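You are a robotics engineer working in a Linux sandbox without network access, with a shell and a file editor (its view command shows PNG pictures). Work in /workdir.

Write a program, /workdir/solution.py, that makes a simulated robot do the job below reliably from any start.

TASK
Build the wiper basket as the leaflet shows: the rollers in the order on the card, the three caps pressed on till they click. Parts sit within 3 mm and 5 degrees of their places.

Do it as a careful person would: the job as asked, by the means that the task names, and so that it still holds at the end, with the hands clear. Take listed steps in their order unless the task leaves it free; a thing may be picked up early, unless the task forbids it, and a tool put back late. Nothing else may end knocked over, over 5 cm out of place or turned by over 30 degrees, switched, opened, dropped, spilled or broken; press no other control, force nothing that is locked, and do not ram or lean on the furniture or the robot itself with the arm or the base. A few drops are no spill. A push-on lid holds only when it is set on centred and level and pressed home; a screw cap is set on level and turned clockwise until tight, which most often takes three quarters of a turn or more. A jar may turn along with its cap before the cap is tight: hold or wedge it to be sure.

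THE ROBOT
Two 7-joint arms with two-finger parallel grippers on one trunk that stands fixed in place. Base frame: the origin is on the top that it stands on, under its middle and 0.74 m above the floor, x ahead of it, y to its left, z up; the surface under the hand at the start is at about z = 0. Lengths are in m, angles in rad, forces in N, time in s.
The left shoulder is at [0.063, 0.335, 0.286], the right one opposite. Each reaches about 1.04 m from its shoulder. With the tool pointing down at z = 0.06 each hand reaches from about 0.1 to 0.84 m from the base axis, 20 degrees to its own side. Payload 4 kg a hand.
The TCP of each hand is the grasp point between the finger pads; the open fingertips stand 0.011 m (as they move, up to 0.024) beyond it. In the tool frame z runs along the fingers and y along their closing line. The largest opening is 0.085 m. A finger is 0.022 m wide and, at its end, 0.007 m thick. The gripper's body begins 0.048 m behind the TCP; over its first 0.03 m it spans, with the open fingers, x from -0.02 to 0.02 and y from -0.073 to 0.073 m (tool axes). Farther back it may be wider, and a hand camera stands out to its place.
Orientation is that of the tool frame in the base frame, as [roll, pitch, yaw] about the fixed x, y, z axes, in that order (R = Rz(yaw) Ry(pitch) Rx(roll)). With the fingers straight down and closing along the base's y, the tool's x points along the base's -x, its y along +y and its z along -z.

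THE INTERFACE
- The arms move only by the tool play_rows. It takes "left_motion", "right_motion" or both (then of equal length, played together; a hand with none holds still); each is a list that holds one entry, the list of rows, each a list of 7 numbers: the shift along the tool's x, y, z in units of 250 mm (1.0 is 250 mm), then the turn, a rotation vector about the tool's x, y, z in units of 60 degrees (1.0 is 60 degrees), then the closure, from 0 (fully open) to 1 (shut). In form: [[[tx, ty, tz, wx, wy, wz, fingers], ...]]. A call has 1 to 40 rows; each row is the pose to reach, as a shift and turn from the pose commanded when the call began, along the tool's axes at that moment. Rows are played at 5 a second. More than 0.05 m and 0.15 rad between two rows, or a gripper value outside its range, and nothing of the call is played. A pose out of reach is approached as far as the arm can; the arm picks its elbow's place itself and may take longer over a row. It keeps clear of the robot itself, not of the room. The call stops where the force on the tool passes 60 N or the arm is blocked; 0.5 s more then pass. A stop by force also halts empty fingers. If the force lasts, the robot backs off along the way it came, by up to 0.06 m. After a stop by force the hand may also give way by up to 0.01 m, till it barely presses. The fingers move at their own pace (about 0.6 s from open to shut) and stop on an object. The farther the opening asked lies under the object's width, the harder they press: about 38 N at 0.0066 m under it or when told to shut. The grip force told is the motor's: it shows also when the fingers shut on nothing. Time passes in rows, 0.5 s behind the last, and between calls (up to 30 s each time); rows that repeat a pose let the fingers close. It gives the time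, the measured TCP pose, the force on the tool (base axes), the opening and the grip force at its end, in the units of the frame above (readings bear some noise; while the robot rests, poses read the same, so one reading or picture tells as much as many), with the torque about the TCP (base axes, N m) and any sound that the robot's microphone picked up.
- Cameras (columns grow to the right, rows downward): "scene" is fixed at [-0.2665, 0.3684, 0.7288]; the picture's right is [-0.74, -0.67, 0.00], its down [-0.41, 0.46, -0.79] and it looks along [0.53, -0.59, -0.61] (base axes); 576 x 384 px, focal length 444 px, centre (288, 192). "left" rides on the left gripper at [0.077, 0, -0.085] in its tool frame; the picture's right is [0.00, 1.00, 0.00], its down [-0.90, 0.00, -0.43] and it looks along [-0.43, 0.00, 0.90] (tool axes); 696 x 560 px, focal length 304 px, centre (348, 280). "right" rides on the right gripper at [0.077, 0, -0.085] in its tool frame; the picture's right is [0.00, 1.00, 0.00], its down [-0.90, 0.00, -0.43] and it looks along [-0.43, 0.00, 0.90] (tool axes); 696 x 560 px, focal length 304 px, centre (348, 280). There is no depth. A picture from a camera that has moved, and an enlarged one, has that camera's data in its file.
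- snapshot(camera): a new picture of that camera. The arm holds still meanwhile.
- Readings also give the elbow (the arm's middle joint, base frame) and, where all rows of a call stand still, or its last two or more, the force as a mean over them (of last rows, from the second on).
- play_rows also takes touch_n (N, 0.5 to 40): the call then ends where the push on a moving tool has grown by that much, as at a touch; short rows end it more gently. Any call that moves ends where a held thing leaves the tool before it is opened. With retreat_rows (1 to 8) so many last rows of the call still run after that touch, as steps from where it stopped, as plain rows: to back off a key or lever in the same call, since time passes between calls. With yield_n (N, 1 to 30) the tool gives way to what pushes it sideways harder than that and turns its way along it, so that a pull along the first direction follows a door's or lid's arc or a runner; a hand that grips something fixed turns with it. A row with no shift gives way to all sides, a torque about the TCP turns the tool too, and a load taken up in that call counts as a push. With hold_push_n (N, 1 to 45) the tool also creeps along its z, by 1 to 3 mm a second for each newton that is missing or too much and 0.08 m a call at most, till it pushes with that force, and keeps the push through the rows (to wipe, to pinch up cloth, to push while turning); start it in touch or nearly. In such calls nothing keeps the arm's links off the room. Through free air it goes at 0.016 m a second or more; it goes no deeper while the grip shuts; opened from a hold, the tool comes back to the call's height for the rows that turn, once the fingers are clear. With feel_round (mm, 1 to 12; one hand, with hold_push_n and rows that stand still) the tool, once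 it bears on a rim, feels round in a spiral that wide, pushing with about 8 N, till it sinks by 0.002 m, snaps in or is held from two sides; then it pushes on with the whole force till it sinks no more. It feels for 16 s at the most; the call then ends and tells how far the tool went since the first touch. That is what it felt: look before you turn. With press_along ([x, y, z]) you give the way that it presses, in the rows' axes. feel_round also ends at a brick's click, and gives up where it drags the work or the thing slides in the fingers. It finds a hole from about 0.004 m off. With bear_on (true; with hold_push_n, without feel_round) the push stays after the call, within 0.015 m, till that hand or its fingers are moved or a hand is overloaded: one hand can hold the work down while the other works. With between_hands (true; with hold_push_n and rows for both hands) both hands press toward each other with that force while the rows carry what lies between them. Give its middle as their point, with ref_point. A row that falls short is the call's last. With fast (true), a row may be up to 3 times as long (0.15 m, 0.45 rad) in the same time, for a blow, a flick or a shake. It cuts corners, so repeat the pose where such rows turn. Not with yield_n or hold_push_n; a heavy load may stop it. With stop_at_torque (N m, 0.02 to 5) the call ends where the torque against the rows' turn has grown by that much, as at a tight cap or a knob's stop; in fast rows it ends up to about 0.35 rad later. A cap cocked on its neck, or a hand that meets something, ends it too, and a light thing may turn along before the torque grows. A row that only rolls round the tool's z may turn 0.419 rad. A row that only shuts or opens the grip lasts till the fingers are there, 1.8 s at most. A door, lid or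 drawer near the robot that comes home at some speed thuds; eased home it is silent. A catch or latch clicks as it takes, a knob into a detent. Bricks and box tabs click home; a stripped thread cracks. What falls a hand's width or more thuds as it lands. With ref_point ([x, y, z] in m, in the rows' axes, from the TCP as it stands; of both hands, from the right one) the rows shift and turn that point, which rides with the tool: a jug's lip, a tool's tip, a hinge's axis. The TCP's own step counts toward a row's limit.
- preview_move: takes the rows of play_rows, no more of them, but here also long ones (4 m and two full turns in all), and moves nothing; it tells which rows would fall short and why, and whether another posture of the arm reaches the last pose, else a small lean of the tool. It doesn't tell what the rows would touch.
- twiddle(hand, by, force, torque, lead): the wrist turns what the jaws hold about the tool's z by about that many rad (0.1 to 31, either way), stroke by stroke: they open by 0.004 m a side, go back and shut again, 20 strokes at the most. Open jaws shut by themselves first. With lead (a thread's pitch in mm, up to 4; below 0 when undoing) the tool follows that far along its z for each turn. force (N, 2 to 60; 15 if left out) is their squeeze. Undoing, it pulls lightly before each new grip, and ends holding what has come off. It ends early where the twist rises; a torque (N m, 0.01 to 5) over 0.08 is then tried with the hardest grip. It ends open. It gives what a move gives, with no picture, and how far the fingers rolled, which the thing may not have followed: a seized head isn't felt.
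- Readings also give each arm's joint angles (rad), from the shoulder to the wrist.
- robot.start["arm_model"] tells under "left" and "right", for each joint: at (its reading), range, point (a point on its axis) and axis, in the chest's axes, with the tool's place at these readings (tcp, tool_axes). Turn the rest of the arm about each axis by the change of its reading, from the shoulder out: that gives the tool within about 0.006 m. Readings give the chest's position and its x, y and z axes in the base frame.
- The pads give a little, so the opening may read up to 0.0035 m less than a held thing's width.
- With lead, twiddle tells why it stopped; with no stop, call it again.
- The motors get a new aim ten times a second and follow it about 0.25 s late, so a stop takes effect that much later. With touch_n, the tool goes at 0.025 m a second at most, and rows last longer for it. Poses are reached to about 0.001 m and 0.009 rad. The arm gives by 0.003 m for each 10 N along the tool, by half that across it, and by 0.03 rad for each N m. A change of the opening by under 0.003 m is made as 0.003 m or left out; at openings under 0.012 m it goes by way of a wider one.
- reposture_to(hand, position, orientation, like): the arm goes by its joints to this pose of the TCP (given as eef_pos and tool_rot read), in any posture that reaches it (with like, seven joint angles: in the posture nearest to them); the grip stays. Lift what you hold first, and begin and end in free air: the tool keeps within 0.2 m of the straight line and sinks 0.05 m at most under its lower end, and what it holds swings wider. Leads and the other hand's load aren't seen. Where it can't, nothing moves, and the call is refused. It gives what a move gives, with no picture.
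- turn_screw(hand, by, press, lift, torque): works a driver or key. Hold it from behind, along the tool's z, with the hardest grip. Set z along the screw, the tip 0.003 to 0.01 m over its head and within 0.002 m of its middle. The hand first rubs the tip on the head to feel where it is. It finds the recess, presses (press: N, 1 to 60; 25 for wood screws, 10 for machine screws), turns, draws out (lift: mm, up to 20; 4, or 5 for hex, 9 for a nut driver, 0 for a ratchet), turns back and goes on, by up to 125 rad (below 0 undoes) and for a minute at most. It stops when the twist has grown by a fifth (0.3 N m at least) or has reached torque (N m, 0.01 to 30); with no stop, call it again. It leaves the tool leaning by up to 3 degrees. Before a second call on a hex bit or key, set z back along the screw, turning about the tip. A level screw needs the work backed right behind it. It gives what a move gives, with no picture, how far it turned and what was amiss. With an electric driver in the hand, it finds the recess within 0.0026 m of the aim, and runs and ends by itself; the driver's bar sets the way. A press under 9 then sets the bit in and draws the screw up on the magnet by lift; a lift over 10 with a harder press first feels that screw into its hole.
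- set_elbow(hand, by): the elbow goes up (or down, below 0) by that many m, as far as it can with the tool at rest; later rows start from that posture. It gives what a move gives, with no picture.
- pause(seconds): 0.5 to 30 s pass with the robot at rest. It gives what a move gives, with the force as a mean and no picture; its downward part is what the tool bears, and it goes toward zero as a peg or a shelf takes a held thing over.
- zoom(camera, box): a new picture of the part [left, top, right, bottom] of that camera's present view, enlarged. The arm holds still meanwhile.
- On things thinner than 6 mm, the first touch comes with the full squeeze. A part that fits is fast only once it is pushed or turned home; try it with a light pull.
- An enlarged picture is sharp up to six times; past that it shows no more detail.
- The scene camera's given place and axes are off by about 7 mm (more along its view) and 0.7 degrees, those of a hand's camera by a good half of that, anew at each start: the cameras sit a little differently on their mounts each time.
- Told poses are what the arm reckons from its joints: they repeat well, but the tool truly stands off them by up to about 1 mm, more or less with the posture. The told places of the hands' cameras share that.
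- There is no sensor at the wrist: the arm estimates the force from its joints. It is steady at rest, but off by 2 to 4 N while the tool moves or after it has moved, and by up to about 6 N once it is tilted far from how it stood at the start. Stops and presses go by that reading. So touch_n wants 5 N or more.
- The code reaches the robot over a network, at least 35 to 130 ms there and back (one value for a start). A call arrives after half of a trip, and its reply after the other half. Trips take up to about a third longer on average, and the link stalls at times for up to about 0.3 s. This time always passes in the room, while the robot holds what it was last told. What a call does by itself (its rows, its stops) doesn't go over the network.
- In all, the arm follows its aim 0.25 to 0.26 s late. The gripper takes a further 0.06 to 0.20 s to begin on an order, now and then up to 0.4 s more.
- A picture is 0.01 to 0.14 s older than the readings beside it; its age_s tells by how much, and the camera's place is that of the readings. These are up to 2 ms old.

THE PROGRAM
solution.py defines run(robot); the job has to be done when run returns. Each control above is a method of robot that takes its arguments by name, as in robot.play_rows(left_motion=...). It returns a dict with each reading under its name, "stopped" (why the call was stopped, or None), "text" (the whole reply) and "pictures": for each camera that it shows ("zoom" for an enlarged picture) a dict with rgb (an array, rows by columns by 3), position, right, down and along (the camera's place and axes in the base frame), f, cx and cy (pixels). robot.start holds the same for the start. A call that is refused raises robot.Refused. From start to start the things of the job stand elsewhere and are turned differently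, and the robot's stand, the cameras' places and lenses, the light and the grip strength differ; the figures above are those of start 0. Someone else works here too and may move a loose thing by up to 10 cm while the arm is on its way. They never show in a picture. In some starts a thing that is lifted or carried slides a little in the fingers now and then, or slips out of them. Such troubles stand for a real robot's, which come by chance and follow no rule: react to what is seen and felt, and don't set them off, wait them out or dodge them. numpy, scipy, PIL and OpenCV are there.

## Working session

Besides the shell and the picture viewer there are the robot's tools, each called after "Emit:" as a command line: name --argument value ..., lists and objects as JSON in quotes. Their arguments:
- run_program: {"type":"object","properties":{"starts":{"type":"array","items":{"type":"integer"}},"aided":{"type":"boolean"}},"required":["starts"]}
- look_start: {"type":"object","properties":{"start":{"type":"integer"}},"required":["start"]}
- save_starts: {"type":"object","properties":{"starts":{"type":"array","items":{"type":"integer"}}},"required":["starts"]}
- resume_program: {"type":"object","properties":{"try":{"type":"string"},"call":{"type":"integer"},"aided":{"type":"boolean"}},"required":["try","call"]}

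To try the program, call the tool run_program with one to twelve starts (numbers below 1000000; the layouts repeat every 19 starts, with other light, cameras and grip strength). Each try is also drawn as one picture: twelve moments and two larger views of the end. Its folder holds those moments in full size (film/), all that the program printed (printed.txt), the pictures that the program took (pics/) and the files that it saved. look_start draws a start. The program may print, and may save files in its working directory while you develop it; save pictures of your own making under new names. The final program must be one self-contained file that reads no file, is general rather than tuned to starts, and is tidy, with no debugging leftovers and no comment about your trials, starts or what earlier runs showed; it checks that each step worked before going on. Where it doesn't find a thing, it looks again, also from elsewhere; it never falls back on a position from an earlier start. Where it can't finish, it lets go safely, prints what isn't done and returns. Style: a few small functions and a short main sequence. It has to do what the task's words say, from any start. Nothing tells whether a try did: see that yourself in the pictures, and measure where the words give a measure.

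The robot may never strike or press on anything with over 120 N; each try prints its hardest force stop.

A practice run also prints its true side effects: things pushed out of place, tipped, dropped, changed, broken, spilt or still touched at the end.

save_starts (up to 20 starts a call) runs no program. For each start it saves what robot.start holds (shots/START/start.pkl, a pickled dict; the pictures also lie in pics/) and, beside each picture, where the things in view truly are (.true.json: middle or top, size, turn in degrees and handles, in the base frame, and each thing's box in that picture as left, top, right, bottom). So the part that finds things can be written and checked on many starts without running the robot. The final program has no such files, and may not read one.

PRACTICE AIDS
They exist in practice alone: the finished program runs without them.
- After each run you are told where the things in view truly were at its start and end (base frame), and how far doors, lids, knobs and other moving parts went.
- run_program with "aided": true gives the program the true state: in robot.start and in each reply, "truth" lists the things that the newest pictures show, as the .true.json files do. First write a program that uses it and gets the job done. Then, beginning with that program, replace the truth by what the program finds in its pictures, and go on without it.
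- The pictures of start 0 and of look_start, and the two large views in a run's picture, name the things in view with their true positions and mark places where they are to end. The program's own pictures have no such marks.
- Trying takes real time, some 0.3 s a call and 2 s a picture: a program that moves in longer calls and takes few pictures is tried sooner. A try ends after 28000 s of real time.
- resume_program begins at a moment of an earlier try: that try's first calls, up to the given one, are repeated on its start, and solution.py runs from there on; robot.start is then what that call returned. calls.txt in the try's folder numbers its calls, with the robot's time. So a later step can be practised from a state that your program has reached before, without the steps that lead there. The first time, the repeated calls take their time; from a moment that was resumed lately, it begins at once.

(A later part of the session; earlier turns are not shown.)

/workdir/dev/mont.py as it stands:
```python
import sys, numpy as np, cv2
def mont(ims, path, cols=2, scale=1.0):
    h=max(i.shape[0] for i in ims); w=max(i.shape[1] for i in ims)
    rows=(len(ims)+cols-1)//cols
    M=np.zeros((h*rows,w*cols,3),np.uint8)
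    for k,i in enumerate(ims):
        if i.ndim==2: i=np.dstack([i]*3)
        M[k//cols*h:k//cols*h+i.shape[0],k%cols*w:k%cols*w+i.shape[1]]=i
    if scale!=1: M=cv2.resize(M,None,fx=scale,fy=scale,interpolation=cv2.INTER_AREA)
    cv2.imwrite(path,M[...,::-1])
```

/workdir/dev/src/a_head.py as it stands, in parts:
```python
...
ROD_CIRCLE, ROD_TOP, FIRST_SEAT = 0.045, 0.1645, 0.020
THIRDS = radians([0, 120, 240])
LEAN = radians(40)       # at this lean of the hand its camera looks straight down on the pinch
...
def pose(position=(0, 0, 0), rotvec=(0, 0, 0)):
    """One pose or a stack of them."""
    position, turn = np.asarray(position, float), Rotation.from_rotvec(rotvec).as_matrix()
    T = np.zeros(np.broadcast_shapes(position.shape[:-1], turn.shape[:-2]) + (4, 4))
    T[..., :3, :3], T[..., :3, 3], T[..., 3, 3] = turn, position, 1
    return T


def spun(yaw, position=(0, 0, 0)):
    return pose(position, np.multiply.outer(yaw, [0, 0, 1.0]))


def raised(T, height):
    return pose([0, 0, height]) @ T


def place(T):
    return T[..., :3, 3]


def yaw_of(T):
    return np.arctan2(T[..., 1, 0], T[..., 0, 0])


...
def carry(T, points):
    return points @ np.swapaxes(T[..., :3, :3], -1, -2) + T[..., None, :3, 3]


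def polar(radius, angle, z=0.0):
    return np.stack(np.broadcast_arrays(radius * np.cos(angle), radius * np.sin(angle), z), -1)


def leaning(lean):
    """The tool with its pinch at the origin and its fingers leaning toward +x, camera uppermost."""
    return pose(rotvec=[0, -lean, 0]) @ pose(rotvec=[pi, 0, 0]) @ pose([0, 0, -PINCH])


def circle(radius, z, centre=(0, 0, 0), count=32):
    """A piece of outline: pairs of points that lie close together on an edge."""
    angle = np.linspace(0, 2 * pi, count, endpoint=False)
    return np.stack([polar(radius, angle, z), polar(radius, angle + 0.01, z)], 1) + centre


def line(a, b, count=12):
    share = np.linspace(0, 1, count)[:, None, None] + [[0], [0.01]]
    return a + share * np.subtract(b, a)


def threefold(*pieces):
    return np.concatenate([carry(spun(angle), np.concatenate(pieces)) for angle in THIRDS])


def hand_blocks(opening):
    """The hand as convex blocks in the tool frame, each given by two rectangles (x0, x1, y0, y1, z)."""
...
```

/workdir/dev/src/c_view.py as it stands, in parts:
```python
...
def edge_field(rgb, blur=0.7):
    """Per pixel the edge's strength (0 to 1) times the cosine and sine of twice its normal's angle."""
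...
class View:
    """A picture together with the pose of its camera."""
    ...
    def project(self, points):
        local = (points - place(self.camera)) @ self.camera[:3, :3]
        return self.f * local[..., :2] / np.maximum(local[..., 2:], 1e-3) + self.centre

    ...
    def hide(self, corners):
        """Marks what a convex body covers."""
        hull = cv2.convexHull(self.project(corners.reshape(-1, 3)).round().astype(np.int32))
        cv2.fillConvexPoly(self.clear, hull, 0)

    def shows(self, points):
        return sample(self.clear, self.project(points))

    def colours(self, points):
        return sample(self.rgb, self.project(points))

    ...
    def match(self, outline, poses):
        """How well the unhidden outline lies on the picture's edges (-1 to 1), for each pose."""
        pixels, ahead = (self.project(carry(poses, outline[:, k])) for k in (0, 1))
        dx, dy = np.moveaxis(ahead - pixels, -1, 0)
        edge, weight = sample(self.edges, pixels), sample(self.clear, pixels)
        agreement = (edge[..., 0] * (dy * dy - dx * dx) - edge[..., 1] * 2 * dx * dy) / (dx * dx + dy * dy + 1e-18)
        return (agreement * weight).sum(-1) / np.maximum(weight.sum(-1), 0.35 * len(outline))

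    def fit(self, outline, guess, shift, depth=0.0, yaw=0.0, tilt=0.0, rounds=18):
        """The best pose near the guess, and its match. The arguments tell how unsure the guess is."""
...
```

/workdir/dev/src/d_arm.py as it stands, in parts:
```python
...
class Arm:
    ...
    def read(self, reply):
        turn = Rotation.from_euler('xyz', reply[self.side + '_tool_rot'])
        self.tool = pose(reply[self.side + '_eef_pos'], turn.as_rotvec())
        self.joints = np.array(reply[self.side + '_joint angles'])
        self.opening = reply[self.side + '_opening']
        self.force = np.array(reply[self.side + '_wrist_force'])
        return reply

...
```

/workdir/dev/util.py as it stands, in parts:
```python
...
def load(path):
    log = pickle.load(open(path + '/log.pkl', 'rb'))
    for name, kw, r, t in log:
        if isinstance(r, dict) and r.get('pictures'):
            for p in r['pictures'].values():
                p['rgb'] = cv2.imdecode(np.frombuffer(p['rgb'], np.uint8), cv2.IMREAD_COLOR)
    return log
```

```bash
cd /workdir/dev && cat src/d_arm.py wrap.py util.py e4.py
```

```text
# ---------------------------------------------------------------- arms

class Chain:
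    """The kinematics of one arm, for many postures at once."""

    def __init__(self, start, side):
        model, chest = start['arm_model'][side], pose(start['chest position'])
        chest[:3, :3] = np.array(start['chest axes']).T
        self.rest, (self.low, self.high) = np.array(model['at']), np.array(model['range']).T
        self.points, self.axes = carry(chest, np.array(model['point'])), np.array(model['axis']) @ chest[:3, :3].T
        self.tool = pose(model['tcp'])
        self.tool[:3, :3] = np.array(model['tool_axes']).T
        self.tool = chest @ self.tool
        self.foot, self.shoulder = self.points[0] * [1, 1, 0], self.points[1]

    def forward(self, q):
        """The tool's pose, and each joint's point and axis."""
        T, points, axes = pose(np.zeros((len(q), 3))), [], []
        for angle, point, axis in zip((q - self.rest).T, self.points, self.axes):
            points.append(T[:, :3, :3] @ point + place(T))
            axes.append(T[:, :3, :3] @ axis)
            T = T @ pose(point, np.outer(angle, axis)) @ pose(-point)
        return T @ self.tool, np.stack(points, 1), np.stack(axes, 1)

    def crowding(self, q):
        """How far each joint is into the last half radian of its range."""
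        return np.maximum(q - self.high + 0.5, 0) + np.minimum(q - self.low - 0.5, 0)

    def inverse(self, goals, q, steps=25, ease=0.0):
        """Postures near q that reach the goals, and whether they do. Ease draws them off the joints' ends."""
        for step in range(steps):
            T, points, axes = self.forward(q)
            error = np.c_[place(goals) - place(T), 0.3 * rotvec_of(goals @ inv(T))]
            Jt = np.concatenate([np.cross(axes, place(T)[:, None] - points), 0.3 * axes], 2)
            wish = -ease * (step < steps - 8) * (3 * self.crowding(q) + q * [0, 0, 1, 0, 0, 0, 0])
            left = error - np.einsum('nji,nj->ni', Jt, wish)
            change = wish + (Jt @ np.linalg.solve(Jt.swapaxes(1, 2) @ Jt + 1e-4 * np.eye(6), left[..., None]))[..., 0]
            change /= np.maximum(1, abs(change).max(1, keepdims=True) / 0.3)
            q = np.clip(q + change, self.low + 0.06, self.high - 0.06)
        return q, norm(error, axis=1) < 1e-3

    def solve(self, goals, wrist):
        """Elbow-up postures for the goals, with the wrist bent to the given side (1 or -1)."""
        reach = place(goals) - 0.31 * goals[:, :3, 2] - self.shoulder
        q = np.tile([0, 0.6, 0, 1.5, 0, 0, 0.0], (len(goals), 1))
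        q[:, 0] = np.arctan2(reach[:, 1], reach[:, 0]) * self.axes[0, 2]
        T, _, axes = self.forward(q)
        wrist_axes = np.stack([np.cross(axes[:, 5], axes[:, 4]), axes[:, 5], axes[:, 4]], 2)
        turn = wrist_axes.swapaxes(1, 2) @ (goals @ inv(T))[:, :3, :3] @ wrist_axes
        angles = Rotation.from_matrix(turn).as_euler('ZYZ')
        flipped = (angles * [1, -1, 1] + [2 * pi, pi, 2 * pi]) % (2 * pi) - pi
        q[:, 4:] = np.where(wrist[:, None] > 0, angles, flipped)
        return self.inverse(goals, q, 45, ease=0.15)

    def awkwardness(self, q):
        straight = np.maximum(0.45 - abs(q[:, 5]), 0)
        return 6 * (self.crowding(q) ** 2).sum(1) + q[:, 2] ** 2 + 0.1 * q[:, 4] ** 2 + 12 * straight ** 2


class Arm:
    """One arm with its gripper and camera."""

    def __init__(self, robot, side):
        self.robot, self.side, self.chain = robot, side, Chain(robot.start, side)
        self.correction = np.eye(4)      # from the camera's told pose to its true one
        self.base = None                 # the basket's base, as this arm has measured it
        self.closure = 0.0
        self.read(robot.start)

    def read(self, reply):
        turn = Rotation.from_euler('xyz', reply[self.side + '_tool_rot'])
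        self.tool = pose(reply[self.side + '_eef_pos'], turn.as_rotvec())
        self.joints = np.array(reply[self.side + '_joint angles'])
        self.opening = reply[self.side + '_opening']
        self.force = np.array(reply[self.side + '_wrist_force'])
        return reply

    def rows(self, goals, step=0.035):
        """Rows that lead through the goals in straight lines and rest at the last."""
        rows, last = [], np.zeros(6)
        for goal in goals:
            change = inv(self.tool) @ goal
            end = np.r_[place(change), rotvec_of(change)]
            count = 1 + int(max(norm((end - last)[:3]) / step, norm((end - last)[3:]) / 0.12))
            rows += list(np.linspace(last, end, count + 1)[1:])
            last = end
        units = np.repeat([0.25, pi / 3], 3)
        return {self.side + '_motion': [[[*map(float, row / units), self.closure] for row in rows + rows[-1:]]]}

    def move(self, *goals, step=0.035, **options):
        return self.read(self.robot.play_rows(**self.rows(goals, step), **options))

    def can_move(self, *goals):
        return 'fall short' not in self.robot.preview_move(**self.rows(goals))['text']

    def settle(self, goal):
        """Comes to rest at the goal as exactly as the arm can."""
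        for _ in range(4):
            self.move(goal, step=0.02)
            miss = inv(self.tool) @ goal
            if norm(place(miss)) < 0.0004 and norm(rotvec_of(miss)) < 0.006:
                break

    def grip(self, opening):
        self.closure = float(np.clip(1 - opening / FULL_OPENING, 0, 1))
        return self.move(self.tool)

    def rise(self):
        """Goes up to the travel height, away from the arm's own column."""
        if self.tool[2, 3] < TRAVEL_HEIGHT - 0.01:
            self.move(raised(self.tool, min(0.06, TRAVEL_HEIGHT - self.tool[2, 3])), self.above(self.tool))

    def above(self, T):
        out = (place(T) - self.chain.foot) * [1, 1, 0]
        return pose(out * max(0, 0.25 / norm(out) - 1) + [0, 0, max(0, TRAVEL_HEIGHT - T[2, 3])]) @ T

    def travel(self, posture):
        """Goes to a posture by the joints, in hops that keep the travel height."""
        self.rise()
        for hop in (1.3, 0.6, 0.3):
            count = 1 + int(abs(posture - self.joints).max() / hop)
            q = np.linspace(self.joints, posture, count + 1)[1:]
            vias = self.chain.forward(q)[0]
            vias[:-1, 2, 3] = np.maximum(vias[:-1, 2, 3], TRAVEL_HEIGHT + 0.03)
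            q = self.chain.inverse(vias, q)[0]
            try:
                for via, like in zip(self.chain.forward(q)[0], q):
                    self.read(self.robot.reposture_to(
                        hand=self.side, position=place(via).tolist(), like=like.tolist(),
                        orientation=Rotation.from_matrix(via[:3, :3]).as_euler('xyz').tolist()))
                if norm(place(self.tool) - place(vias[-1])) < 0.01:
                    return
            except self.robot.Refused:
                continue
        raise Trouble(f'the {self.side} arm finds no way')

    def park(self):
        """Turns the arm out to its own side."""
        out = np.sign(self.chain.foot[1]) * self.chain.axes[0, 2] * 1.35
        posture = np.array([out, 0.05, 0, 1.45, 0, 1.6, self.joints[6].clip(-2.5, 2.5)])
        if abs(posture - self.joints).max() > 0.3:
            self.travel(posture)

    def view(self, picture=None):
        view = View(picture or self.robot.snapshot(camera=self.side)['pictures'][self.side], self.correction)
        for block in hand_blocks(self.opening)[:5]:
            view.hide(carry(self.tool, block))
        return view


import pickle as _pk, time as _tm, traceback as _tb
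class _Log:
    def __init__(s, robot):
        s._r, s.start, s.Refused, s.log = robot, robot.start, robot.Refused, []
        s.log.append(('start', {}, s._strip(robot.start), 0))
    def _strip(s, r):
        r = dict(r)
        if r.get('pictures'):
            r['pictures'] = {k: {**p, 'rgb': cv2.imencode('.png', p['rgb'])[1].tobytes()} for k, p in r['pictures'].items()}
        return r
    def __getattr__(s, name):
        def call(**kw):
            t = _tm.time()
            try: r = getattr(s._r, name)(**kw)
            except s.Refused as e:
                s.log.append((name, kw, str(e), _tm.time() - t)); print(f'  [{len(s.log) - 1}] refused', name, e); raise
            s.log.append((name, kw, s._strip(r), _tm.time() - t))
            if r.get('stopped') or r.get('heard'): print(f'  [{len(s.log) - 1}]', name, r.get('t'), r.get('heard', ''), str(r.get('stopped'))[:170])
            return r
        return call
_run = run
def run(robot):
    global _ROBOT
    _ROBOT = r = _Log(robot); t = _tm.time()
    try: _run(r)
    except Exception: _tb.print_exc(file=__import__('sys').stdout)
    _pk.dump(r.log, open('log.pkl', 'wb'))
    print('real', round(_tm.time() - t), 'in calls', round(sum(l[3] for l in r.log)), 'pics', sum(l[0] in ('snapshot', 'zoom') for l in r.log))
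def note(*a):
    print(f'[{len(_ROBOT.log) - 1}]', *[np.round(x, 4) if isinstance(x, (np.ndarray, float, np.floating)) else x for x in a])
np.set_printoptions(suppress=True, linewidth=200)
import pickle, glob, cv2, numpy as np
from mont import mont
def load(path):
    log = pickle.load(open(path + '/log.pkl', 'rb'))
    for name, kw, r, t in log:
        if isinstance(r, dict) and r.get('pictures'):
            for p in r['pictures'].values():
                p['rgb'] = cv2.imdecode(np.frombuffer(p['rgb'], np.uint8), cv2.IMREAD_COLOR)
    return log
def run(robot):
    arms = [Arm(robot, s) for s in ('left', 'right')]
    for a in arms: a.park()
    robot.snapshot(camera='scene')
    for a in arms:
        sg = np.sign(a.chain.foot[1])
        for y in (0.5, 0.2, -0.1):
            yaws = radians(np.arange(-30, 31, 15)); 
            goals = spun(yaws, [0.26, sg * y, 0.36]) @ leaning(radians(13))
            q, ok = a.chain.solve(goals, np.ones(len(goals)))
            c = a.chain.awkwardness(q) + 100 * ~ok + abs(yaws)
            a.travel(q[c.argmin()]); a.view()
        a.park()
```

```bash
cd /workdir && ls runs start0/pics shots/0 shots/0/pics; cat dev/mont.py; python3 -c "
import json
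d=json.load(open('shots/0/pics/000_scene.true.json'))
print(json.dumps(d)[:3000])"; cat runs/006_start19/printed.txt | head -50
```

```text
runs:
002_start0
003_start0
004_start0
005_start0
006_start19
006_start20
006_start21
006_start22
006_start23
006_start24
006_start25
006_start26
006_start27
006_start28

shots/0:
pics
start.pkl

shots/0/pics:
000_left.json
000_left.png
000_left.true.json
000_right.json
000_right.png
000_right.true.json
000_scene.json
000_scene.png
000_scene.true.json

start0/pics:
000_left.json
000_left.png
000_right.json
000_right.png
000_scene.json
000_scene.png
import sys, numpy as np, cv2
def mont(ims, path, cols=2, scale=1.0):
    h=max(i.shape[0] for i in ims); w=max(i.shape[1] for i in ims)
    rows=(len(ims)+cols-1)//cols
    M=np.zeros((h*rows,w*cols,3),np.uint8)
    for k,i in enumerate(ims):
        if i.ndim==2: i=np.dstack([i]*3)
        M[k//cols*h:k//cols*h+i.shape[0],k%cols*w:k%cols*w+i.shape[1]]=i
    if scale!=1: M=cv2.resize(M,None,fx=scale,fy=scale,interpolation=cv2.INTER_AREA)
    cv2.imwrite(path,M[...,::-1])
{"time_s": 0.0, "things": [{"name": "short black roller", "centre": [0.177, -0.286, 0.014], "size": [0.024, 0.023, 0.02], "yaw": -90.0, "tilt": 0, "foot_top_z": [0.004, 0.024], "box": [331, 222, 342, 235]}, {"name": "long white roller", "centre": [0.236, 0.189, 0.024], "size": [0.024, 0.023, 0.04], "yaw": -121.0, "tilt": 0, "foot_top_z": [0.004, 0.044], "box": [139, 331, 157, 355]}, {"name": "long white roller", "centre": [0.203, 0.143, 0.024], "size": [0.024, 0.023, 0.04], "yaw": -121.0, "tilt": 0, "foot_top_z": [0.004, 0.044], "box": [172, 325, 189, 349]}, {"name": "short black roller", "centre": [0.173, -0.342, 0.014], "size": [0.024, 0.023, 0.02], "yaw": -90.0, "tilt": 0, "foot_top_z": [0.004, 0.024], "box": [347, 212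, 357, 224]}, {"name": "long white roller", "centre": [0.177, 0.091, 0.024], "size": [0.024, 0.023, 0.04], "yaw": -121.0, "tilt": 0, "foot_top_z": [0.004, 0.044], "box": [205, 316, 220, 339]}, {"name": "short black roller", "centre": [0.177, -0.401, 0.014], "size": [0.024, 0.023, 0.02], "yaw": -90.0, "tilt": 0, "foot_top_z": [0.004, 0.024], "box": [359, 200, 370, 211]}, {"name": "long white roller", "centre": [0.281, 0.16, 0.024], "size": [0.024, 0.023, 0.04], "yaw": -121.0, "tilt": 0, "foot_top_z": [0.004, 0.044], "box": [139, 307, 156, 330]}, {"name": "short black roller", "centre": [0.231, -0.287, 0.014], "size": [0.024, 0.023, 0.02], "yaw": -90.0, "tilt": 0, "foot_top_z": [0.004, 0.024], "box": [314, 212, 324, 224]}, {"name": "short black roller", "centre": [0.235, -0.346, 0.014], "size": [0.024, 0.023, 0.02], "yaw": -90.0, "tilt": 0, "foot_top_z": [0.004, 0.024], "box": [328, 200, 338, 212]}, {"name": "long white roller", "centre": [0.254, 0.108, 0.024], "size": [0.024, 0.023, 0.04], "yaw": -121.0, "tilt": 0, "foot_top_z": [0.004, 0.044], "box": [171, 298, 187, 321]}, {"name": "long white roller", "centre": [0.223, 0.062, 0.024], "size": [0.024, 0.023, 0.04], "yaw": -121.0, "tilt": 0, "foot_top_z": [0.004, 0.044], "box": [201, 293, 216, 315]}, {"name": "short black roller", "centre": [0.232, -0.401, 0.014], "size": [0.024, 0.023, 0.02], "yaw": -90.0, "tilt": 0, "foot_top_z": [0.004, 0.024], "box": [342, 190, 352, 202]}, {"name": "middle ring", "centre": [0.41, 0.065, 0.015], "size": [0.11, 0.11, 0.006], "yaw": -90.0, "tilt": 0, "foot_top_z": [0.012, 0.018], "box": [126, 242, 178, 281]}, {"name": "drive spider", "centre": [0.406, -0.201, 0.014], "size": [0.098, 0.088, 0.028], "yaw": 1.0, "tilt": 0, "foot_top_z": [0.0, 0.028], "box": [229, 191, 268, 217]}, {"name": "blue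 retaining cap", "centre": [0.186, -0.21, 0.009], "size": [0.018, 0.018, 0.017], "yaw": -67.0, "tilt": 0, "foot_top_z": [0.0, 0.017], "box": [309, 241, 317, 251]}, {"name": "blue retaining cap", "centre": [0.401, -0.501, 0.009], "size": [0.018, 0.018, 0.017], "yaw": 0.0, "tilt": 0, "foot_top_z": [0.0, 0.017], "box": [317, 154, 323, 161]}]}
real 185 in calls 185 pics 7
```

View /workdir/start0/pics/000_scene.png

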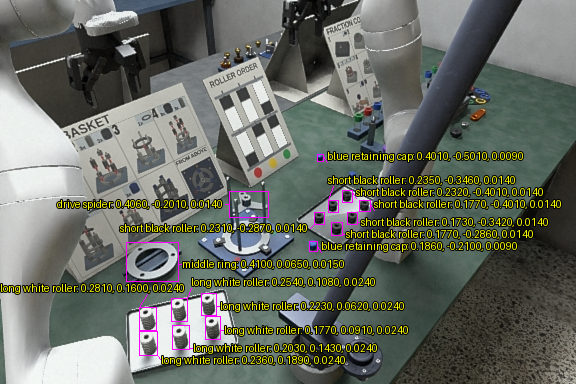

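```bash
cd /workdir/dev && python3 -c "
from util import *
log=load('../runs/006_start19')
ims=[list(r['pictures'].values())[0]['rgb'] for n,k,r,t in log if n=='snapshot']
mont(ims[1:],'../v/m.png',3,0.8)
print([ (n) for n,k,r,t in log])
print(log[0][2].keys())
"; cat ../runs/006_start19/calls.txt | head -40; ls ../runs/006_start19
```

```text
['start', 'reposture_to', 'reposture_to', 'reposture_to', 'reposture_to', 'snapshot', 'reposture_to', 'reposture_to', 'snapshot', 'reposture_to', 'reposture_to', 'snapshot', 'reposture_to', 'snapshot', 'reposture_to', 'reposture_to', 'reposture_to', 'reposture_to', 'reposture_to', 'reposture_to', 'snapshot', 'reposture_to', 'reposture_to', 'snapshot', 'reposture_to', 'snapshot', 'reposture_to', 'reposture_to', 'reposture_to']
dict_keys(['stopped', 'text', 't', 'left_eef_pos', 'left_tool_rot', 'left_wrist_force', 'left_moment', 'left_opening', 'left_gripper_force', 'left_joint angles', 'left_elbow', 'right_eef_pos', 'right_tool_rot', 'right_wrist_force', 'right_moment', 'right_opening', 'right_gripper_force', 'right_joint angles', 'right_elbow', 'chest position', 'chest axes', 'pictures', 'arm_model'])
1 3.3 s reposture_to
2 6.3 s reposture_to
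3 8.9 s reposture_to
4 11.3 s reposture_to
5 11.4 s snapshot
6 14.4 s reposture_to
7 17.4 s reposture_to
8 17.4 s snapshot
9 20.8 s reposture_to
10 24.1 s reposture_to
11 24.1 s snapshot
12 26.8 s reposture_to
13 26.9 s snapshot
14 30.0 s reposture_to
15 32.9 s reposture_to
16 35.8 s reposture_to
17 39.9 s reposture_to
18 44.0 s reposture_to
19 48.1 s reposture_to
20 48.1 s snapshot
21 51.5 s reposture_to
22 54.8 s reposture_to
23 54.9 s snapshot
24 57.4 s reposture_to
25 57.4 s snapshot
26 60.4 s reposture_to
27 63.4 s reposture_to
28 66.3 s reposture_to
calls.txt
film
film.png
log.pkl
pics
printed.txt
solution.py
```

View /workdir/v/m.png

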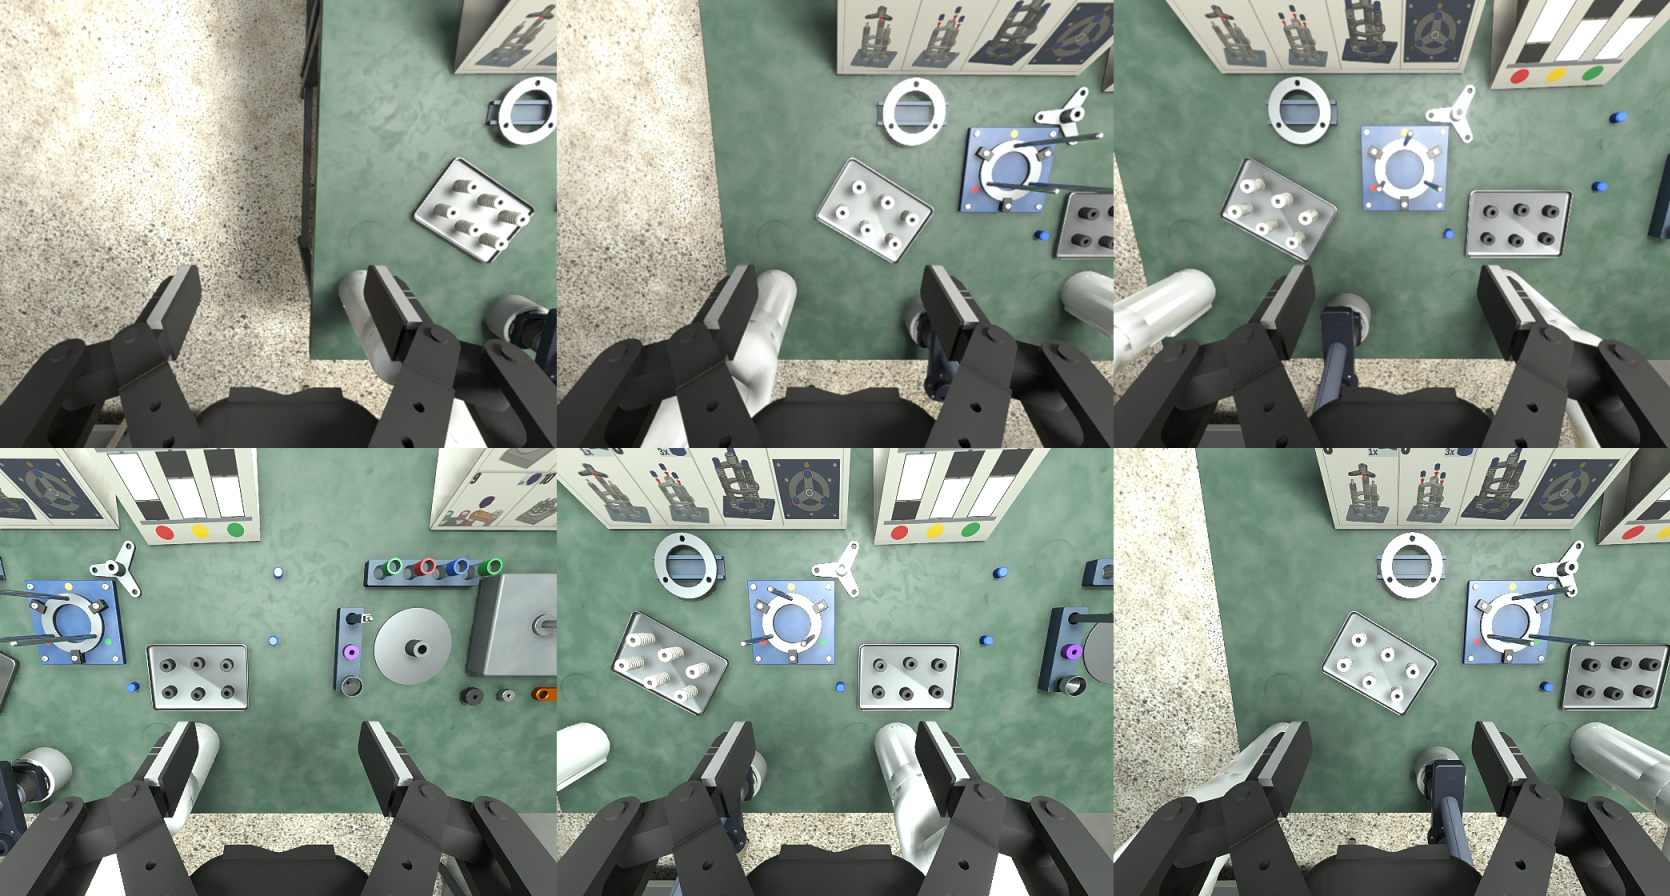

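```bash
cd /workdir/dev && python3 -c "
from util import *
ims=[]
for s in range(19,29):
    log=load('../runs/006_start%d'%s)
    v=[list(r['pictures'].values())[0]['rgb'] for n,k,r,t in log if n=='snapshot']
    ims+= [v[2][:400], v[5][:400], v[4][:400]]
mont(ims,'../v/m.png',6,0.47)
"
```

```text
(no output)
```

View /workdir/v/m.png

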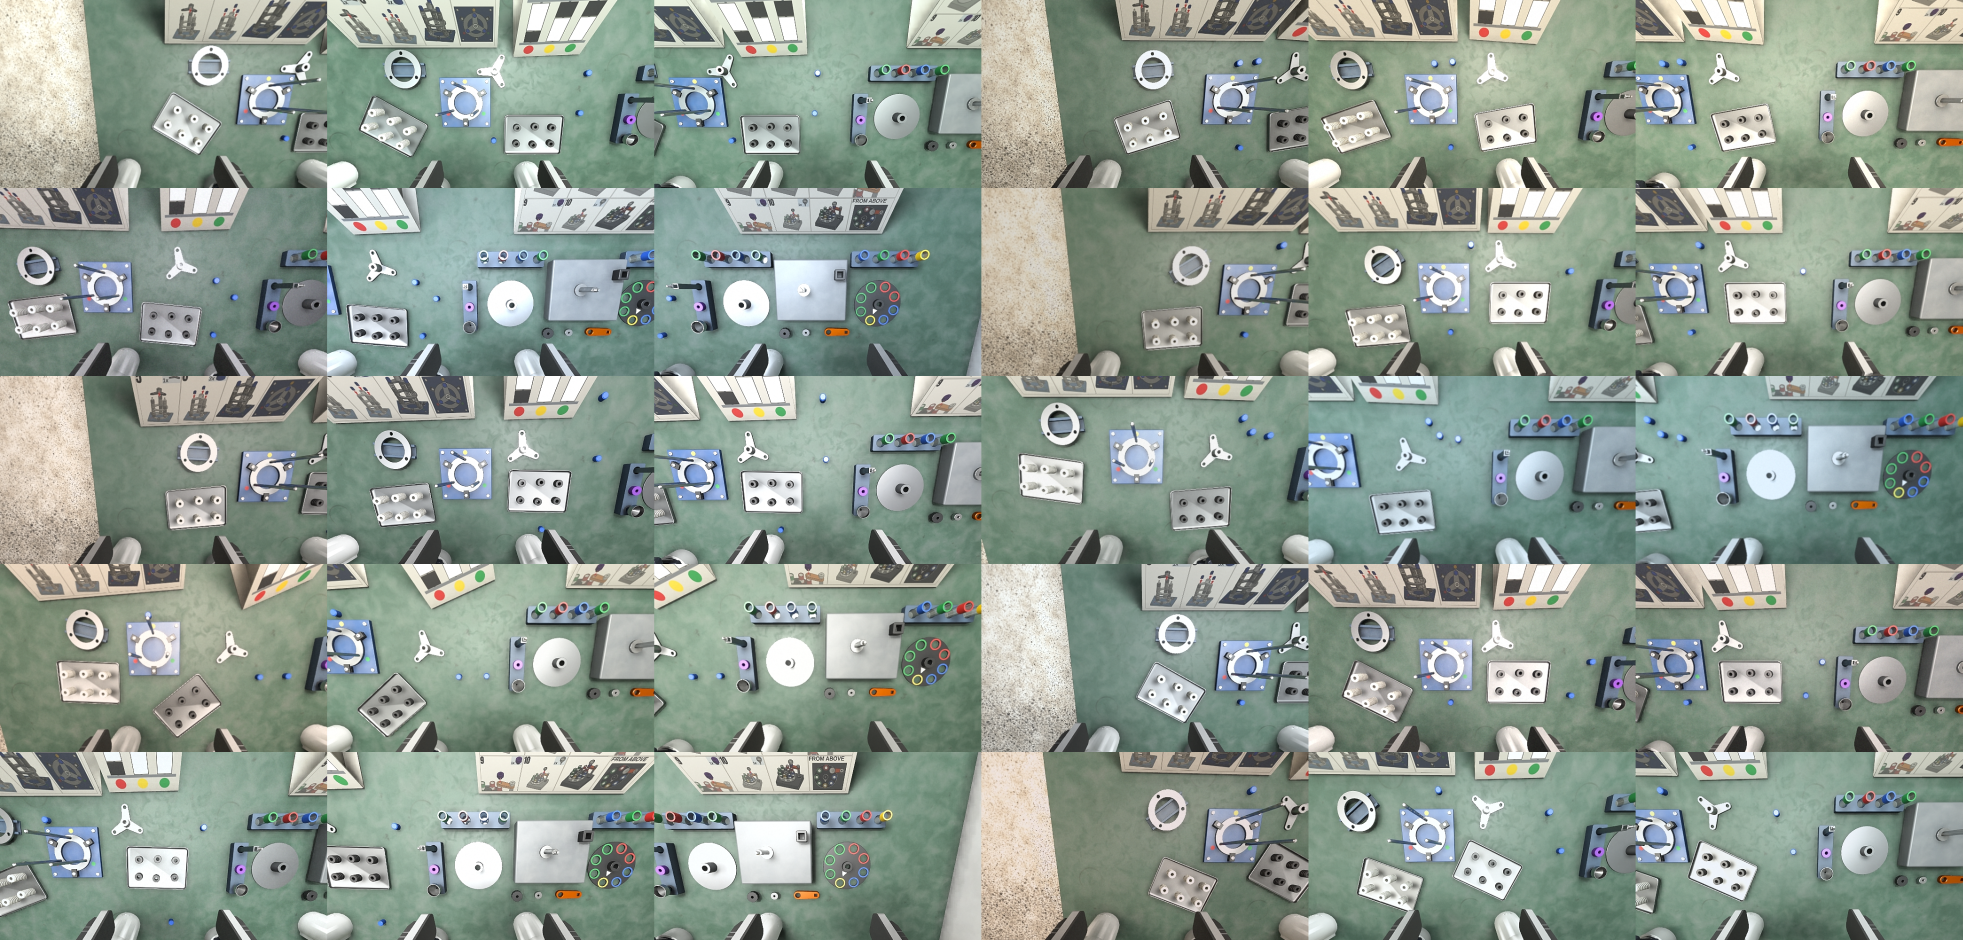

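```bash
cd /workdir/dev && python3 - <<'E'
from util import *
log=load('../runs/004_start0')
for i,e in enumerate(log):
    if isinstance(e[2],dict) and e[2].get('pictures'): print(i,e[0],e[1],{k:(p['rgb'].shape,np.round(p['position'],3),p['f']) for k,p in e[2]['pictures'].items()})
E
```

```text
Traceback (most recent call last):
  File "<stdin>", line 2, in <module>
  File "/workdir/dev/util.py", line 5, in load
    for name, kw, r, t in log:
        ^^^^^^^^^^^^^^
ValueError: too many values to unpack (expected 4)
```

```bash
cd /workdir/dev && python3 - <<'E'
import pickle, numpy as np, cv2
from mont import mont
log=pickle.load(open('../runs/004_start0/log.pkl','rb'))
print(type(log), len(log)); e=log[0]; print(type(e), list(e.keys()) if isinstance(e,dict) else [type(x) for x in e])
E
ls ../runs/004_start0/pics ../runs/005_start0/pics; cat ../runs/004_start0/pics/$(ls ../runs/004_start0/pics | grep json | tail -1)
```

```text
<class 'tuple'> 2
<class 'list'> [<class 'dict'>, <class 'dict'>, <class 'dict'>, <class 'dict'>, <class 'dict'>, <class 'dict'>, <class 'dict'>, <class 'dict'>, <class 'dict'>, <class 'dict'>, <class 'dict'>, <class 'dict'>, <class 'dict'>, <class 'dict'>, <class 'dict'>, <class 'dict'>, <class 'dict'>, <class 'dict'>, <class 'dict'>, <class 'dict'>, <class 'dict'>]
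../runs/004_start0/pics:
000_left.json
000_left.png
000_right.json
000_right.png
000_scene.json
000_scene.png
005_right.json
005_right.png
007_right.json
007_right.png
008_left.json
008_left.png
011_right.json
011_right.png
013_right.json
013_right.png
014_left.json
014_left.png
016_right.json
016_right.png
017_left.json
017_left.png
020_right.json
020_right.png
024_left.json
024_left.png
026_zoom.json
026_zoom.png
029_left.json
029_left.png
030_zoom.json
030_zoom.png
033_left.json
033_left.png
034_zoom.json
034_zoom.png
036_left.json
036_left.png
037_zoom.json
037_zoom.png
040_left.json
040_left.png
041_zoom.json
041_zoom.png
044_left.json
044_left.png
047_left.json
047_left.png
049_left.json
049_left.png
052_left.json
052_left.png
055_left.json
055_left.png
056_zoom.json
056_zoom.png
061_left.json
061_left.png
062_zoom.json
062_zoom.png
067_right.json
067_right.png
068_zoom.json
068_zoom.png
072_right.json
072_right.png
073_zoom.json
073_zoom.png

../runs/005_start0/pics:
000_left.json
000_left.png
000_right.json
000_right.png
000_scene.json
000_scene.png
004_left.json
004_left.png
007_left.json
007_left.png
012_left.json
012_left.png
013_zoom.json
013_zoom.png
018_left.json
018_left.png
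019_scene.json
019_scene.png
021_left.json
021_left.png
026_left.json
026_left.png
029_left.json
029_left.png
034_left.json
034_left.png
035_zoom.json
035_zoom.png
040_left.json
040_left.png
041_scene.json
041_scene.png
043_left.json
043_left.png
048_left.json
048_left.png
051_left.json
051_left.png
056_left.json
056_left.png
057_zoom.json
057_zoom.png
061_left.json
061_left.png
062_scene.json
062_scene.png
064_left.json
064_left.png
{"position": [0.4039, -0.4499, 0.2858], "right": [0.7008, -0.7133, -0.0058], "down": [-0.6874, -0.6731, -0.2728], "along": [0.1908, 0.1952, -0.9621], "f": 1806.6, "cx": 89.2, "cy": -511.2, "age_s": 0.035}
```

```bash
cd /workdir/dev && cat >> util.py <<'E'
import json
def pic(path):
    p = json.load(open(path + '.json')); p['rgb'] = cv2.imread(path + '.png')[..., ::-1].copy(); return p
def lib(*names):
    return ''.join(open(f).read() for f in sorted(glob.glob('/workdir/dev/src/*.py')) if not names or f.split('/')[-1][0] in names)
def truth(layout):
    out = []
    for f in glob.glob(f'/workdir/shots/{layout}/pics/*.true.json'):
        for t in json.load(open(f))['things']:
            if not any(t['name'] == o['name'] and t['centre'] == o['centre'] for o in out): out.append(t)
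    return out
E
python3 - <<'E'
from util import *
ims=[cv2.resize(pic('../runs/004_start0/pics/'+n)['rgb'],(696,560)) for n in ['026_zoom','030_zoom','034_zoom','037_zoom','041_zoom','056_zoom','062_zoom','068_zoom','073_zoom']]
ims+=[cv2.resize(pic('../runs/005_start0/pics/'+n)['rgb'],(696,560)) for n in ['012_left','013_zoom','035_zoom']]
mont(ims,'../v/m.png',4,0.6)
E
```

```text
(no output)
```

View /workdir/v/m.png

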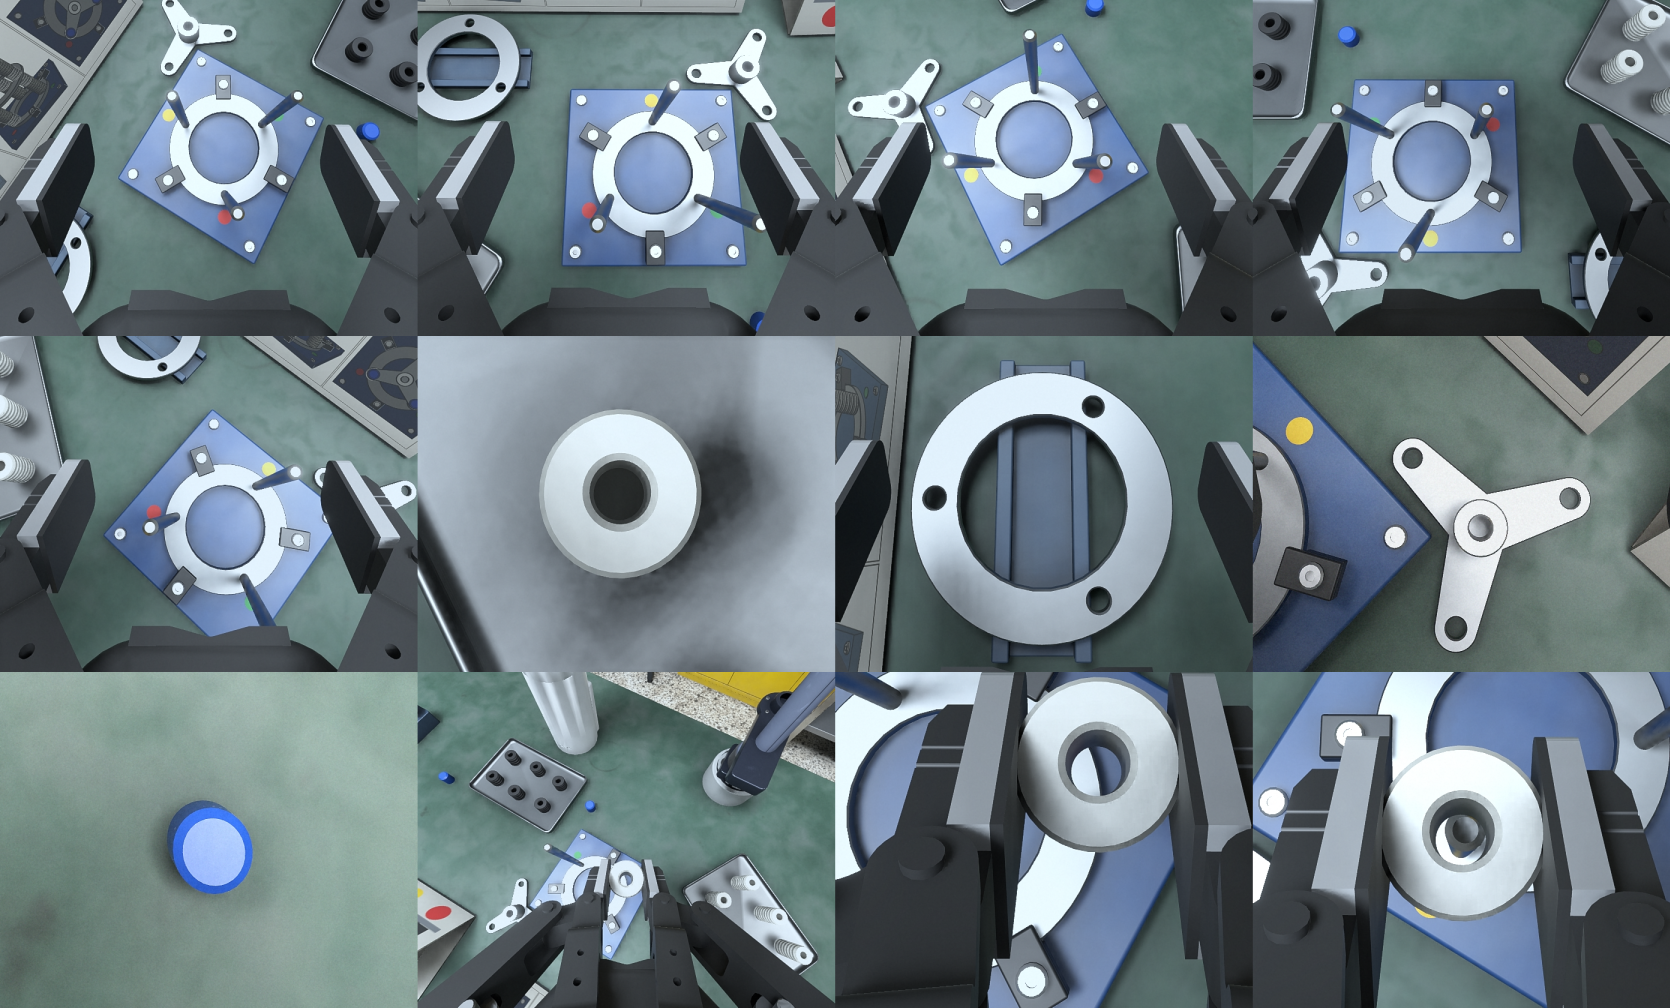

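```bash
cd /workdir/dev && python3 - <<'E'
import re
s=open('src/a_head.py').read()
s=s.replace('''def circle(radius, z, centre=(0, 0, 0), count=32):
    """A piece of outline: pairs of points that lie close together on an edge."""
    angle = np.linspace(0, 2 * pi, count, endpoint=False)
    return np.stack([polar(radius, angle, z), polar(radius, angle + 0.01, z)], 1) + centre
''','''def circle(radius, z, centre=(0, 0), count=32):
    """A piece of outline: pairs of points that lie close together on an edge."""
    angle = np.linspace(0, 2 * pi, count, endpoint=False) - pi / 2
    return np.stack([polar(radius, angle, z), polar(radius, angle + 0.01, z)], 1) + [*centre, 0]
''')
open('src/a_head.py','w').write(s)
E
cat > src/b_parts.py <<'E'


# ---------------------------------------------------------------- parts

@dataclass(eq=False)
class Kind:
    """A kind of part."""
    name: str
    height: float                 # of its round top face
    rims: tuple                   # radii of that face's edges
    rests: float                  # the height of its foot where it waits
    details: np.ndarray = None    # further edges, which tell how it is turned
    width: float = 0.0            # between the fingers
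    grasp: np.ndarray = None      # the tool's pose that holds it
    turns: np.ndarray = None      # yaws of that grasp to choose from

    @cached_property
    def rounds(self):
        return np.concatenate([circle(r, self.height, count=24 + int(700 * r)) for r in self.rims])

    @cached_property
    def outline(self):
        return self.rounds if self.details is None else np.concatenate([self.rounds, self.details])


AROUND = radians(np.arange(0, 360, 15))
ROD_TIPS = threefold(circle(0.0033, ROD_TOP, (ROD_CIRCLE, 0)))
PLATE = np.array([(x * 0.077, y * 0.079, 0.0135) for x, y in ((1, 1), (-1, 1), (-1, -1), (1, -1))])
BASE = Kind('base', FIRST_SEAT, (0.0357, 0.0545), 0.0, np.concatenate([
    *map(line, PLATE, np.roll(PLATE, 1, 0), [24] * 4), ROD_TIPS,
    *(circle(0.00465, 0.016, np.sign(corner[:2]) * [0.066, 0.068], 20) for corner in PLATE),
    threefold(circle(0.0065, 0.0135, (0.066, 0), 20), circle(0.00465, 0.028, (-0.063, 0), 20))]))
WHITE = Kind('white roller', 0.04, (0.0115, 0.005), 0.004, None, 0.024, raised(leaning(LEAN), 0.037), AROUND)
BLACK = Kind('black roller', 0.02, (0.0115, 0.005), 0.004, None, 0.024, raised(leaning(LEAN), 0.0185), AROUND)
CAP = Kind('cap', 0.017, (0.008,), 0.0, None, 0.018, raised(leaning(LEAN), 0.018), AROUND)
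RING = Kind('middle ring', 0.006, (0.03565, 0.05425), 0.012, threefold(circle(0.00505, 0.006, (ROD_CIRCLE, 0))),
            0.019, spun(pi / 2, [-0.0455, 0, 0.003]) @ leaning(0), THIRDS)
SPIDER = Kind('spider', 0.028, (0.01155, 0.0057), 0.0, threefold(
    circle(0.0052, 0.006, (ROD_CIRCLE, 0)), circle(0.0095, 0.006, (ROD_CIRCLE, 0))[:17],
    *(line((0.045, y * 0.0095, 0.006), (0.018, y * 0.0118, 0.006)) for y in (1, -1))),
    0.024, raised(leaning(LEAN), 0.0245), AROUND)
E
cat >> src/c_view.py <<'E'

    def search(self, kind, centre, reach, count):
        """The likeliest poses of a kind of part within reach of a place, with their matches."""
        step, z = 0.0007 + kind.rims[0] / 50, kind.rests + kind.height
        span = np.arange(-reach - kind.rims[0], reach + kind.rims[0], step)
        grid = np.stack(np.broadcast_arrays(centre[0] + span, centre[1] + span[:, None], z), -1)
        shown = self.shows(grid)
        edges = edge_field(self.colours(grid)) * cv2.erode(shown, np.ones((5, 5)))[..., None]
        half = int(max(kind.rims) / step) + 3
        x, y = np.meshgrid(*[np.arange(-half, half + 1)] * 2)
        bands = [np.exp(-0.5 * (np.hypot(x, y) - r / step) ** 2) for r in kind.rims]
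        band, angle = sum(b / b.sum() for b in bands) / len(bands), 2 * np.arctan2(y, x)
        votes = sum(cv2.filter2D(edges[..., k], -1, band * wave(angle)) for k, wave in enumerate((np.cos, np.sin)))
        peaks = np.argwhere((votes == cv2.dilate(votes, np.ones((15, 15)))) & (votes > 0.08))
        found = []
        for row, column in sorted(peaks, key=lambda peak: -votes[tuple(peak)])[:count]:
            yaws = np.zeros(1) if kind.details is None else radians(np.arange(-180, 180, 2))
            poses = spun(yaws, grid[row, column] - [0, 0, kind.height])
            matches = self.match(kind.outline, poses)
            found.append((poses[matches.argmax()], matches.max()))
        return found
E
cat > t.py <<'E'
from util import *
exec(lib())
import time
np.set_printoptions(suppress=True, linewidth=200, precision=3)
names={'white roller':'long white roller','black roller':'short black roller','cap':'blue retaining cap','middle ring':'middle ring','spider':'drive spider'}
def views(run):
    log=load(run); out=[]; last={}
    for n,k,r,t in log:
        if isinstance(r,dict) and 'left_eef_pos' in r: last=r
        if n=='snapshot' and k['camera']!='scene':
            s=k['camera']; v=View(r['pictures'][s])
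            T=pose(last[s+'_eef_pos'],Rotation.from_euler('xyz',last[s+'_tool_rot']).as_rotvec())
            for b in hand_blocks(last[s+'_opening'])[:5]: v.hide(carry(T,b))
            v.tool=T; out.append(v)
    return out
def draw(v,outline,T,im,c=(255,0,0),k=1):
    for p in v.project(carry(T,outline[:,0])): cv2.circle(im,tuple(np.round((p+0.5)*k-0.5).astype(int)),0 if k<2 else 1,c,-1)
if __name__=='__main__':
  for L in range(10):
    vs=views(f'../runs/006_start{19+L}'); row=[]
    for v in vs:
        t=time.time()
        f=v.search(BASE,[0.3,v.tool[1,3]],0.4,4)
        f=sorted(f,key=lambda x:-x[1])
        if not f: row.append('none'); continue
        T,m=v.fit(BASE.outline,f[0][0],0.003,0.008,0.03,0.01)
        row.append('(%.3f %.3f %.3f y%4.0f m%.2f>%.2f n%.2f)'%(*place(T),np.degrees(yaw_of(T)),f[0][1],m,f[1][1] if len(f)>1 else 0))
    print(L,' '.join(row),'%.1f'%(time.time()-t))
E
python3 t.py
```

```text
0 (0.411 0.065 -0.002 y-160 m0.31>0.32 n0.18) (0.312 -0.122 -0.005 y  -0 m0.51>0.63 n0.23) (0.312 -0.122 -0.005 y  -0 m0.49>0.60 n0.21) (0.303 -0.121 -0.005 y  -0 m0.52>0.61 n0.14) (0.302 -0.120 -0.007 y  -0 m0.54>0.63 n0.20) (0.302 -0.120 -0.008 y  -0 m0.47>0.61 n0.20) 0.7
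1 (0.402 0.178 -0.001 y  86 m0.26>0.27 n0.13) (0.311 -0.068 -0.004 y   0 m0.60>0.65 n0.26) (0.311 -0.067 -0.004 y   0 m0.56>0.62 n0.21) (0.313 -0.074 -0.006 y   0 m0.53>0.63 n0.13) (0.314 -0.073 -0.006 y  -0 m0.48>0.61 n0.26) (0.311 -0.073 -0.008 y  -0 m0.43>0.54 n0.24) 0.6
2 (0.310 0.379 0.000 y  -0 m0.60>0.61 n0.21) (0.311 0.381 -0.001 y  -0 m0.58>0.62 n0.26) (0.522 -0.446 -0.001 y 178 m0.10>0.10 n0.09) (0.516 -0.514 -0.001 y 164 m0.12>0.13 n0.11) (0.514 -0.445 0.005 y-124 m0.11>0.12 n0.11) (0.305 0.380 -0.003 y   0 m0.52>0.61 n0.15) 0.6
3 (0.375 0.060 -0.001 y 107 m0.20>0.33 n0.16) (0.304 -0.119 0.006 y  -0 m0.51>0.60 n0.20) (0.305 -0.118 0.010 y   0 m0.43>0.58 n0.21) (0.310 -0.117 -0.005 y   0 m0.57>0.61 n0.15) (0.309 -0.113 -0.006 y   0 m0.52>0.63 n0.21) (0.309 -0.113 -0.009 y   0 m0.46>0.62 n0.19) 0.6
4 (0.380 0.095 0.002 y  92 m0.28>0.30 n0.14) (0.307 -0.123 0.002 y   0 m0.55>0.62 n0.22) (0.305 -0.123 -0.000 y   0 m0.56>0.62 n0.23) (0.315 -0.122 -0.002 y   0 m0.57>0.62 n0.13) (0.316 -0.122 -0.000 y   0 m0.64>0.66 n0.25) (0.317 -0.122 0.001 y   0 m0.58>0.62 n0.23) 0.8
5 (0.366 0.225 0.004 y  -0 m0.53>0.61 n0.24) (0.367 0.224 0.004 y   0 m0.57>0.61 n0.23) (0.366 0.224 0.005 y   0 m0.55>0.62 n0.10) (0.569 -0.689 -0.002 y -60 m0.16>0.17 n0.09) (-0.031 0.020 -0.000 y -52 m0.16>0.18 n0.15) (0.357 0.232 0.009 y   0 m0.43>0.63 n0.25) 0.7
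6 (0.358 0.230 0.004 y   1 m0.52>0.60 n0.20) (0.356 0.230 0.004 y   1 m0.54>0.60 n0.22) (0.353 0.229 0.003 y   0 m0.56>0.60 n0.12) (0.575 -0.692 -0.005 y -61 m0.16>0.18 n0.07) (0.361 0.233 0.004 y   0 m0.57>0.65 n0.16) (0.361 0.233 0.003 y   0 m0.63>0.66 n0.25) 0.6
7 (0.402 0.105 -0.005 y -37 m0.26>0.27 n0.15) (0.307 -0.112 -0.003 y   0 m0.54>0.61 n0.23) (0.306 -0.112 -0.003 y   0 m0.53>0.58 n0.22) (0.310 -0.123 0.010 y  -0 m0.47>0.60 n0.12) (0.308 -0.121 0.008 y  -1 m0.52>0.66 n0.23) (0.306 -0.121 0.007 y  -0 m0.47>0.60 n0.20) 0.7
8 (0.308 0.481 0.002 y   0 m0.53>0.57 n0.24) (0.307 0.480 0.003 y   0 m0.58>0.62 n0.12) (-0.026 0.005 -0.001 y 171 m0.12>0.12 n0.11) (0.514 -0.561 0.003 y -97 m0.14>0.16 n0.12) (0.527 -0.448 0.007 y-115 m0.12>0.13 n0.10) (0.310 0.482 0.011 y   0 m0.43>0.63 n0.12) 0.7
9 (0.429 0.132 -0.002 y 113 m0.26>0.27 n0.13) (0.359 -0.066 0.005 y  -0 m0.50>0.58 n0.21) (0.361 -0.066 0.006 y  -0 m0.55>0.64 n0.21) (0.358 -0.067 -0.001 y   0 m0.61>0.64 n0.14) (0.359 -0.067 -0.002 y   0 m0.63>0.67 n0.25) (0.361 -0.067 -0.003 y   0 m0.61>0.65 n0.21) 0.7
```

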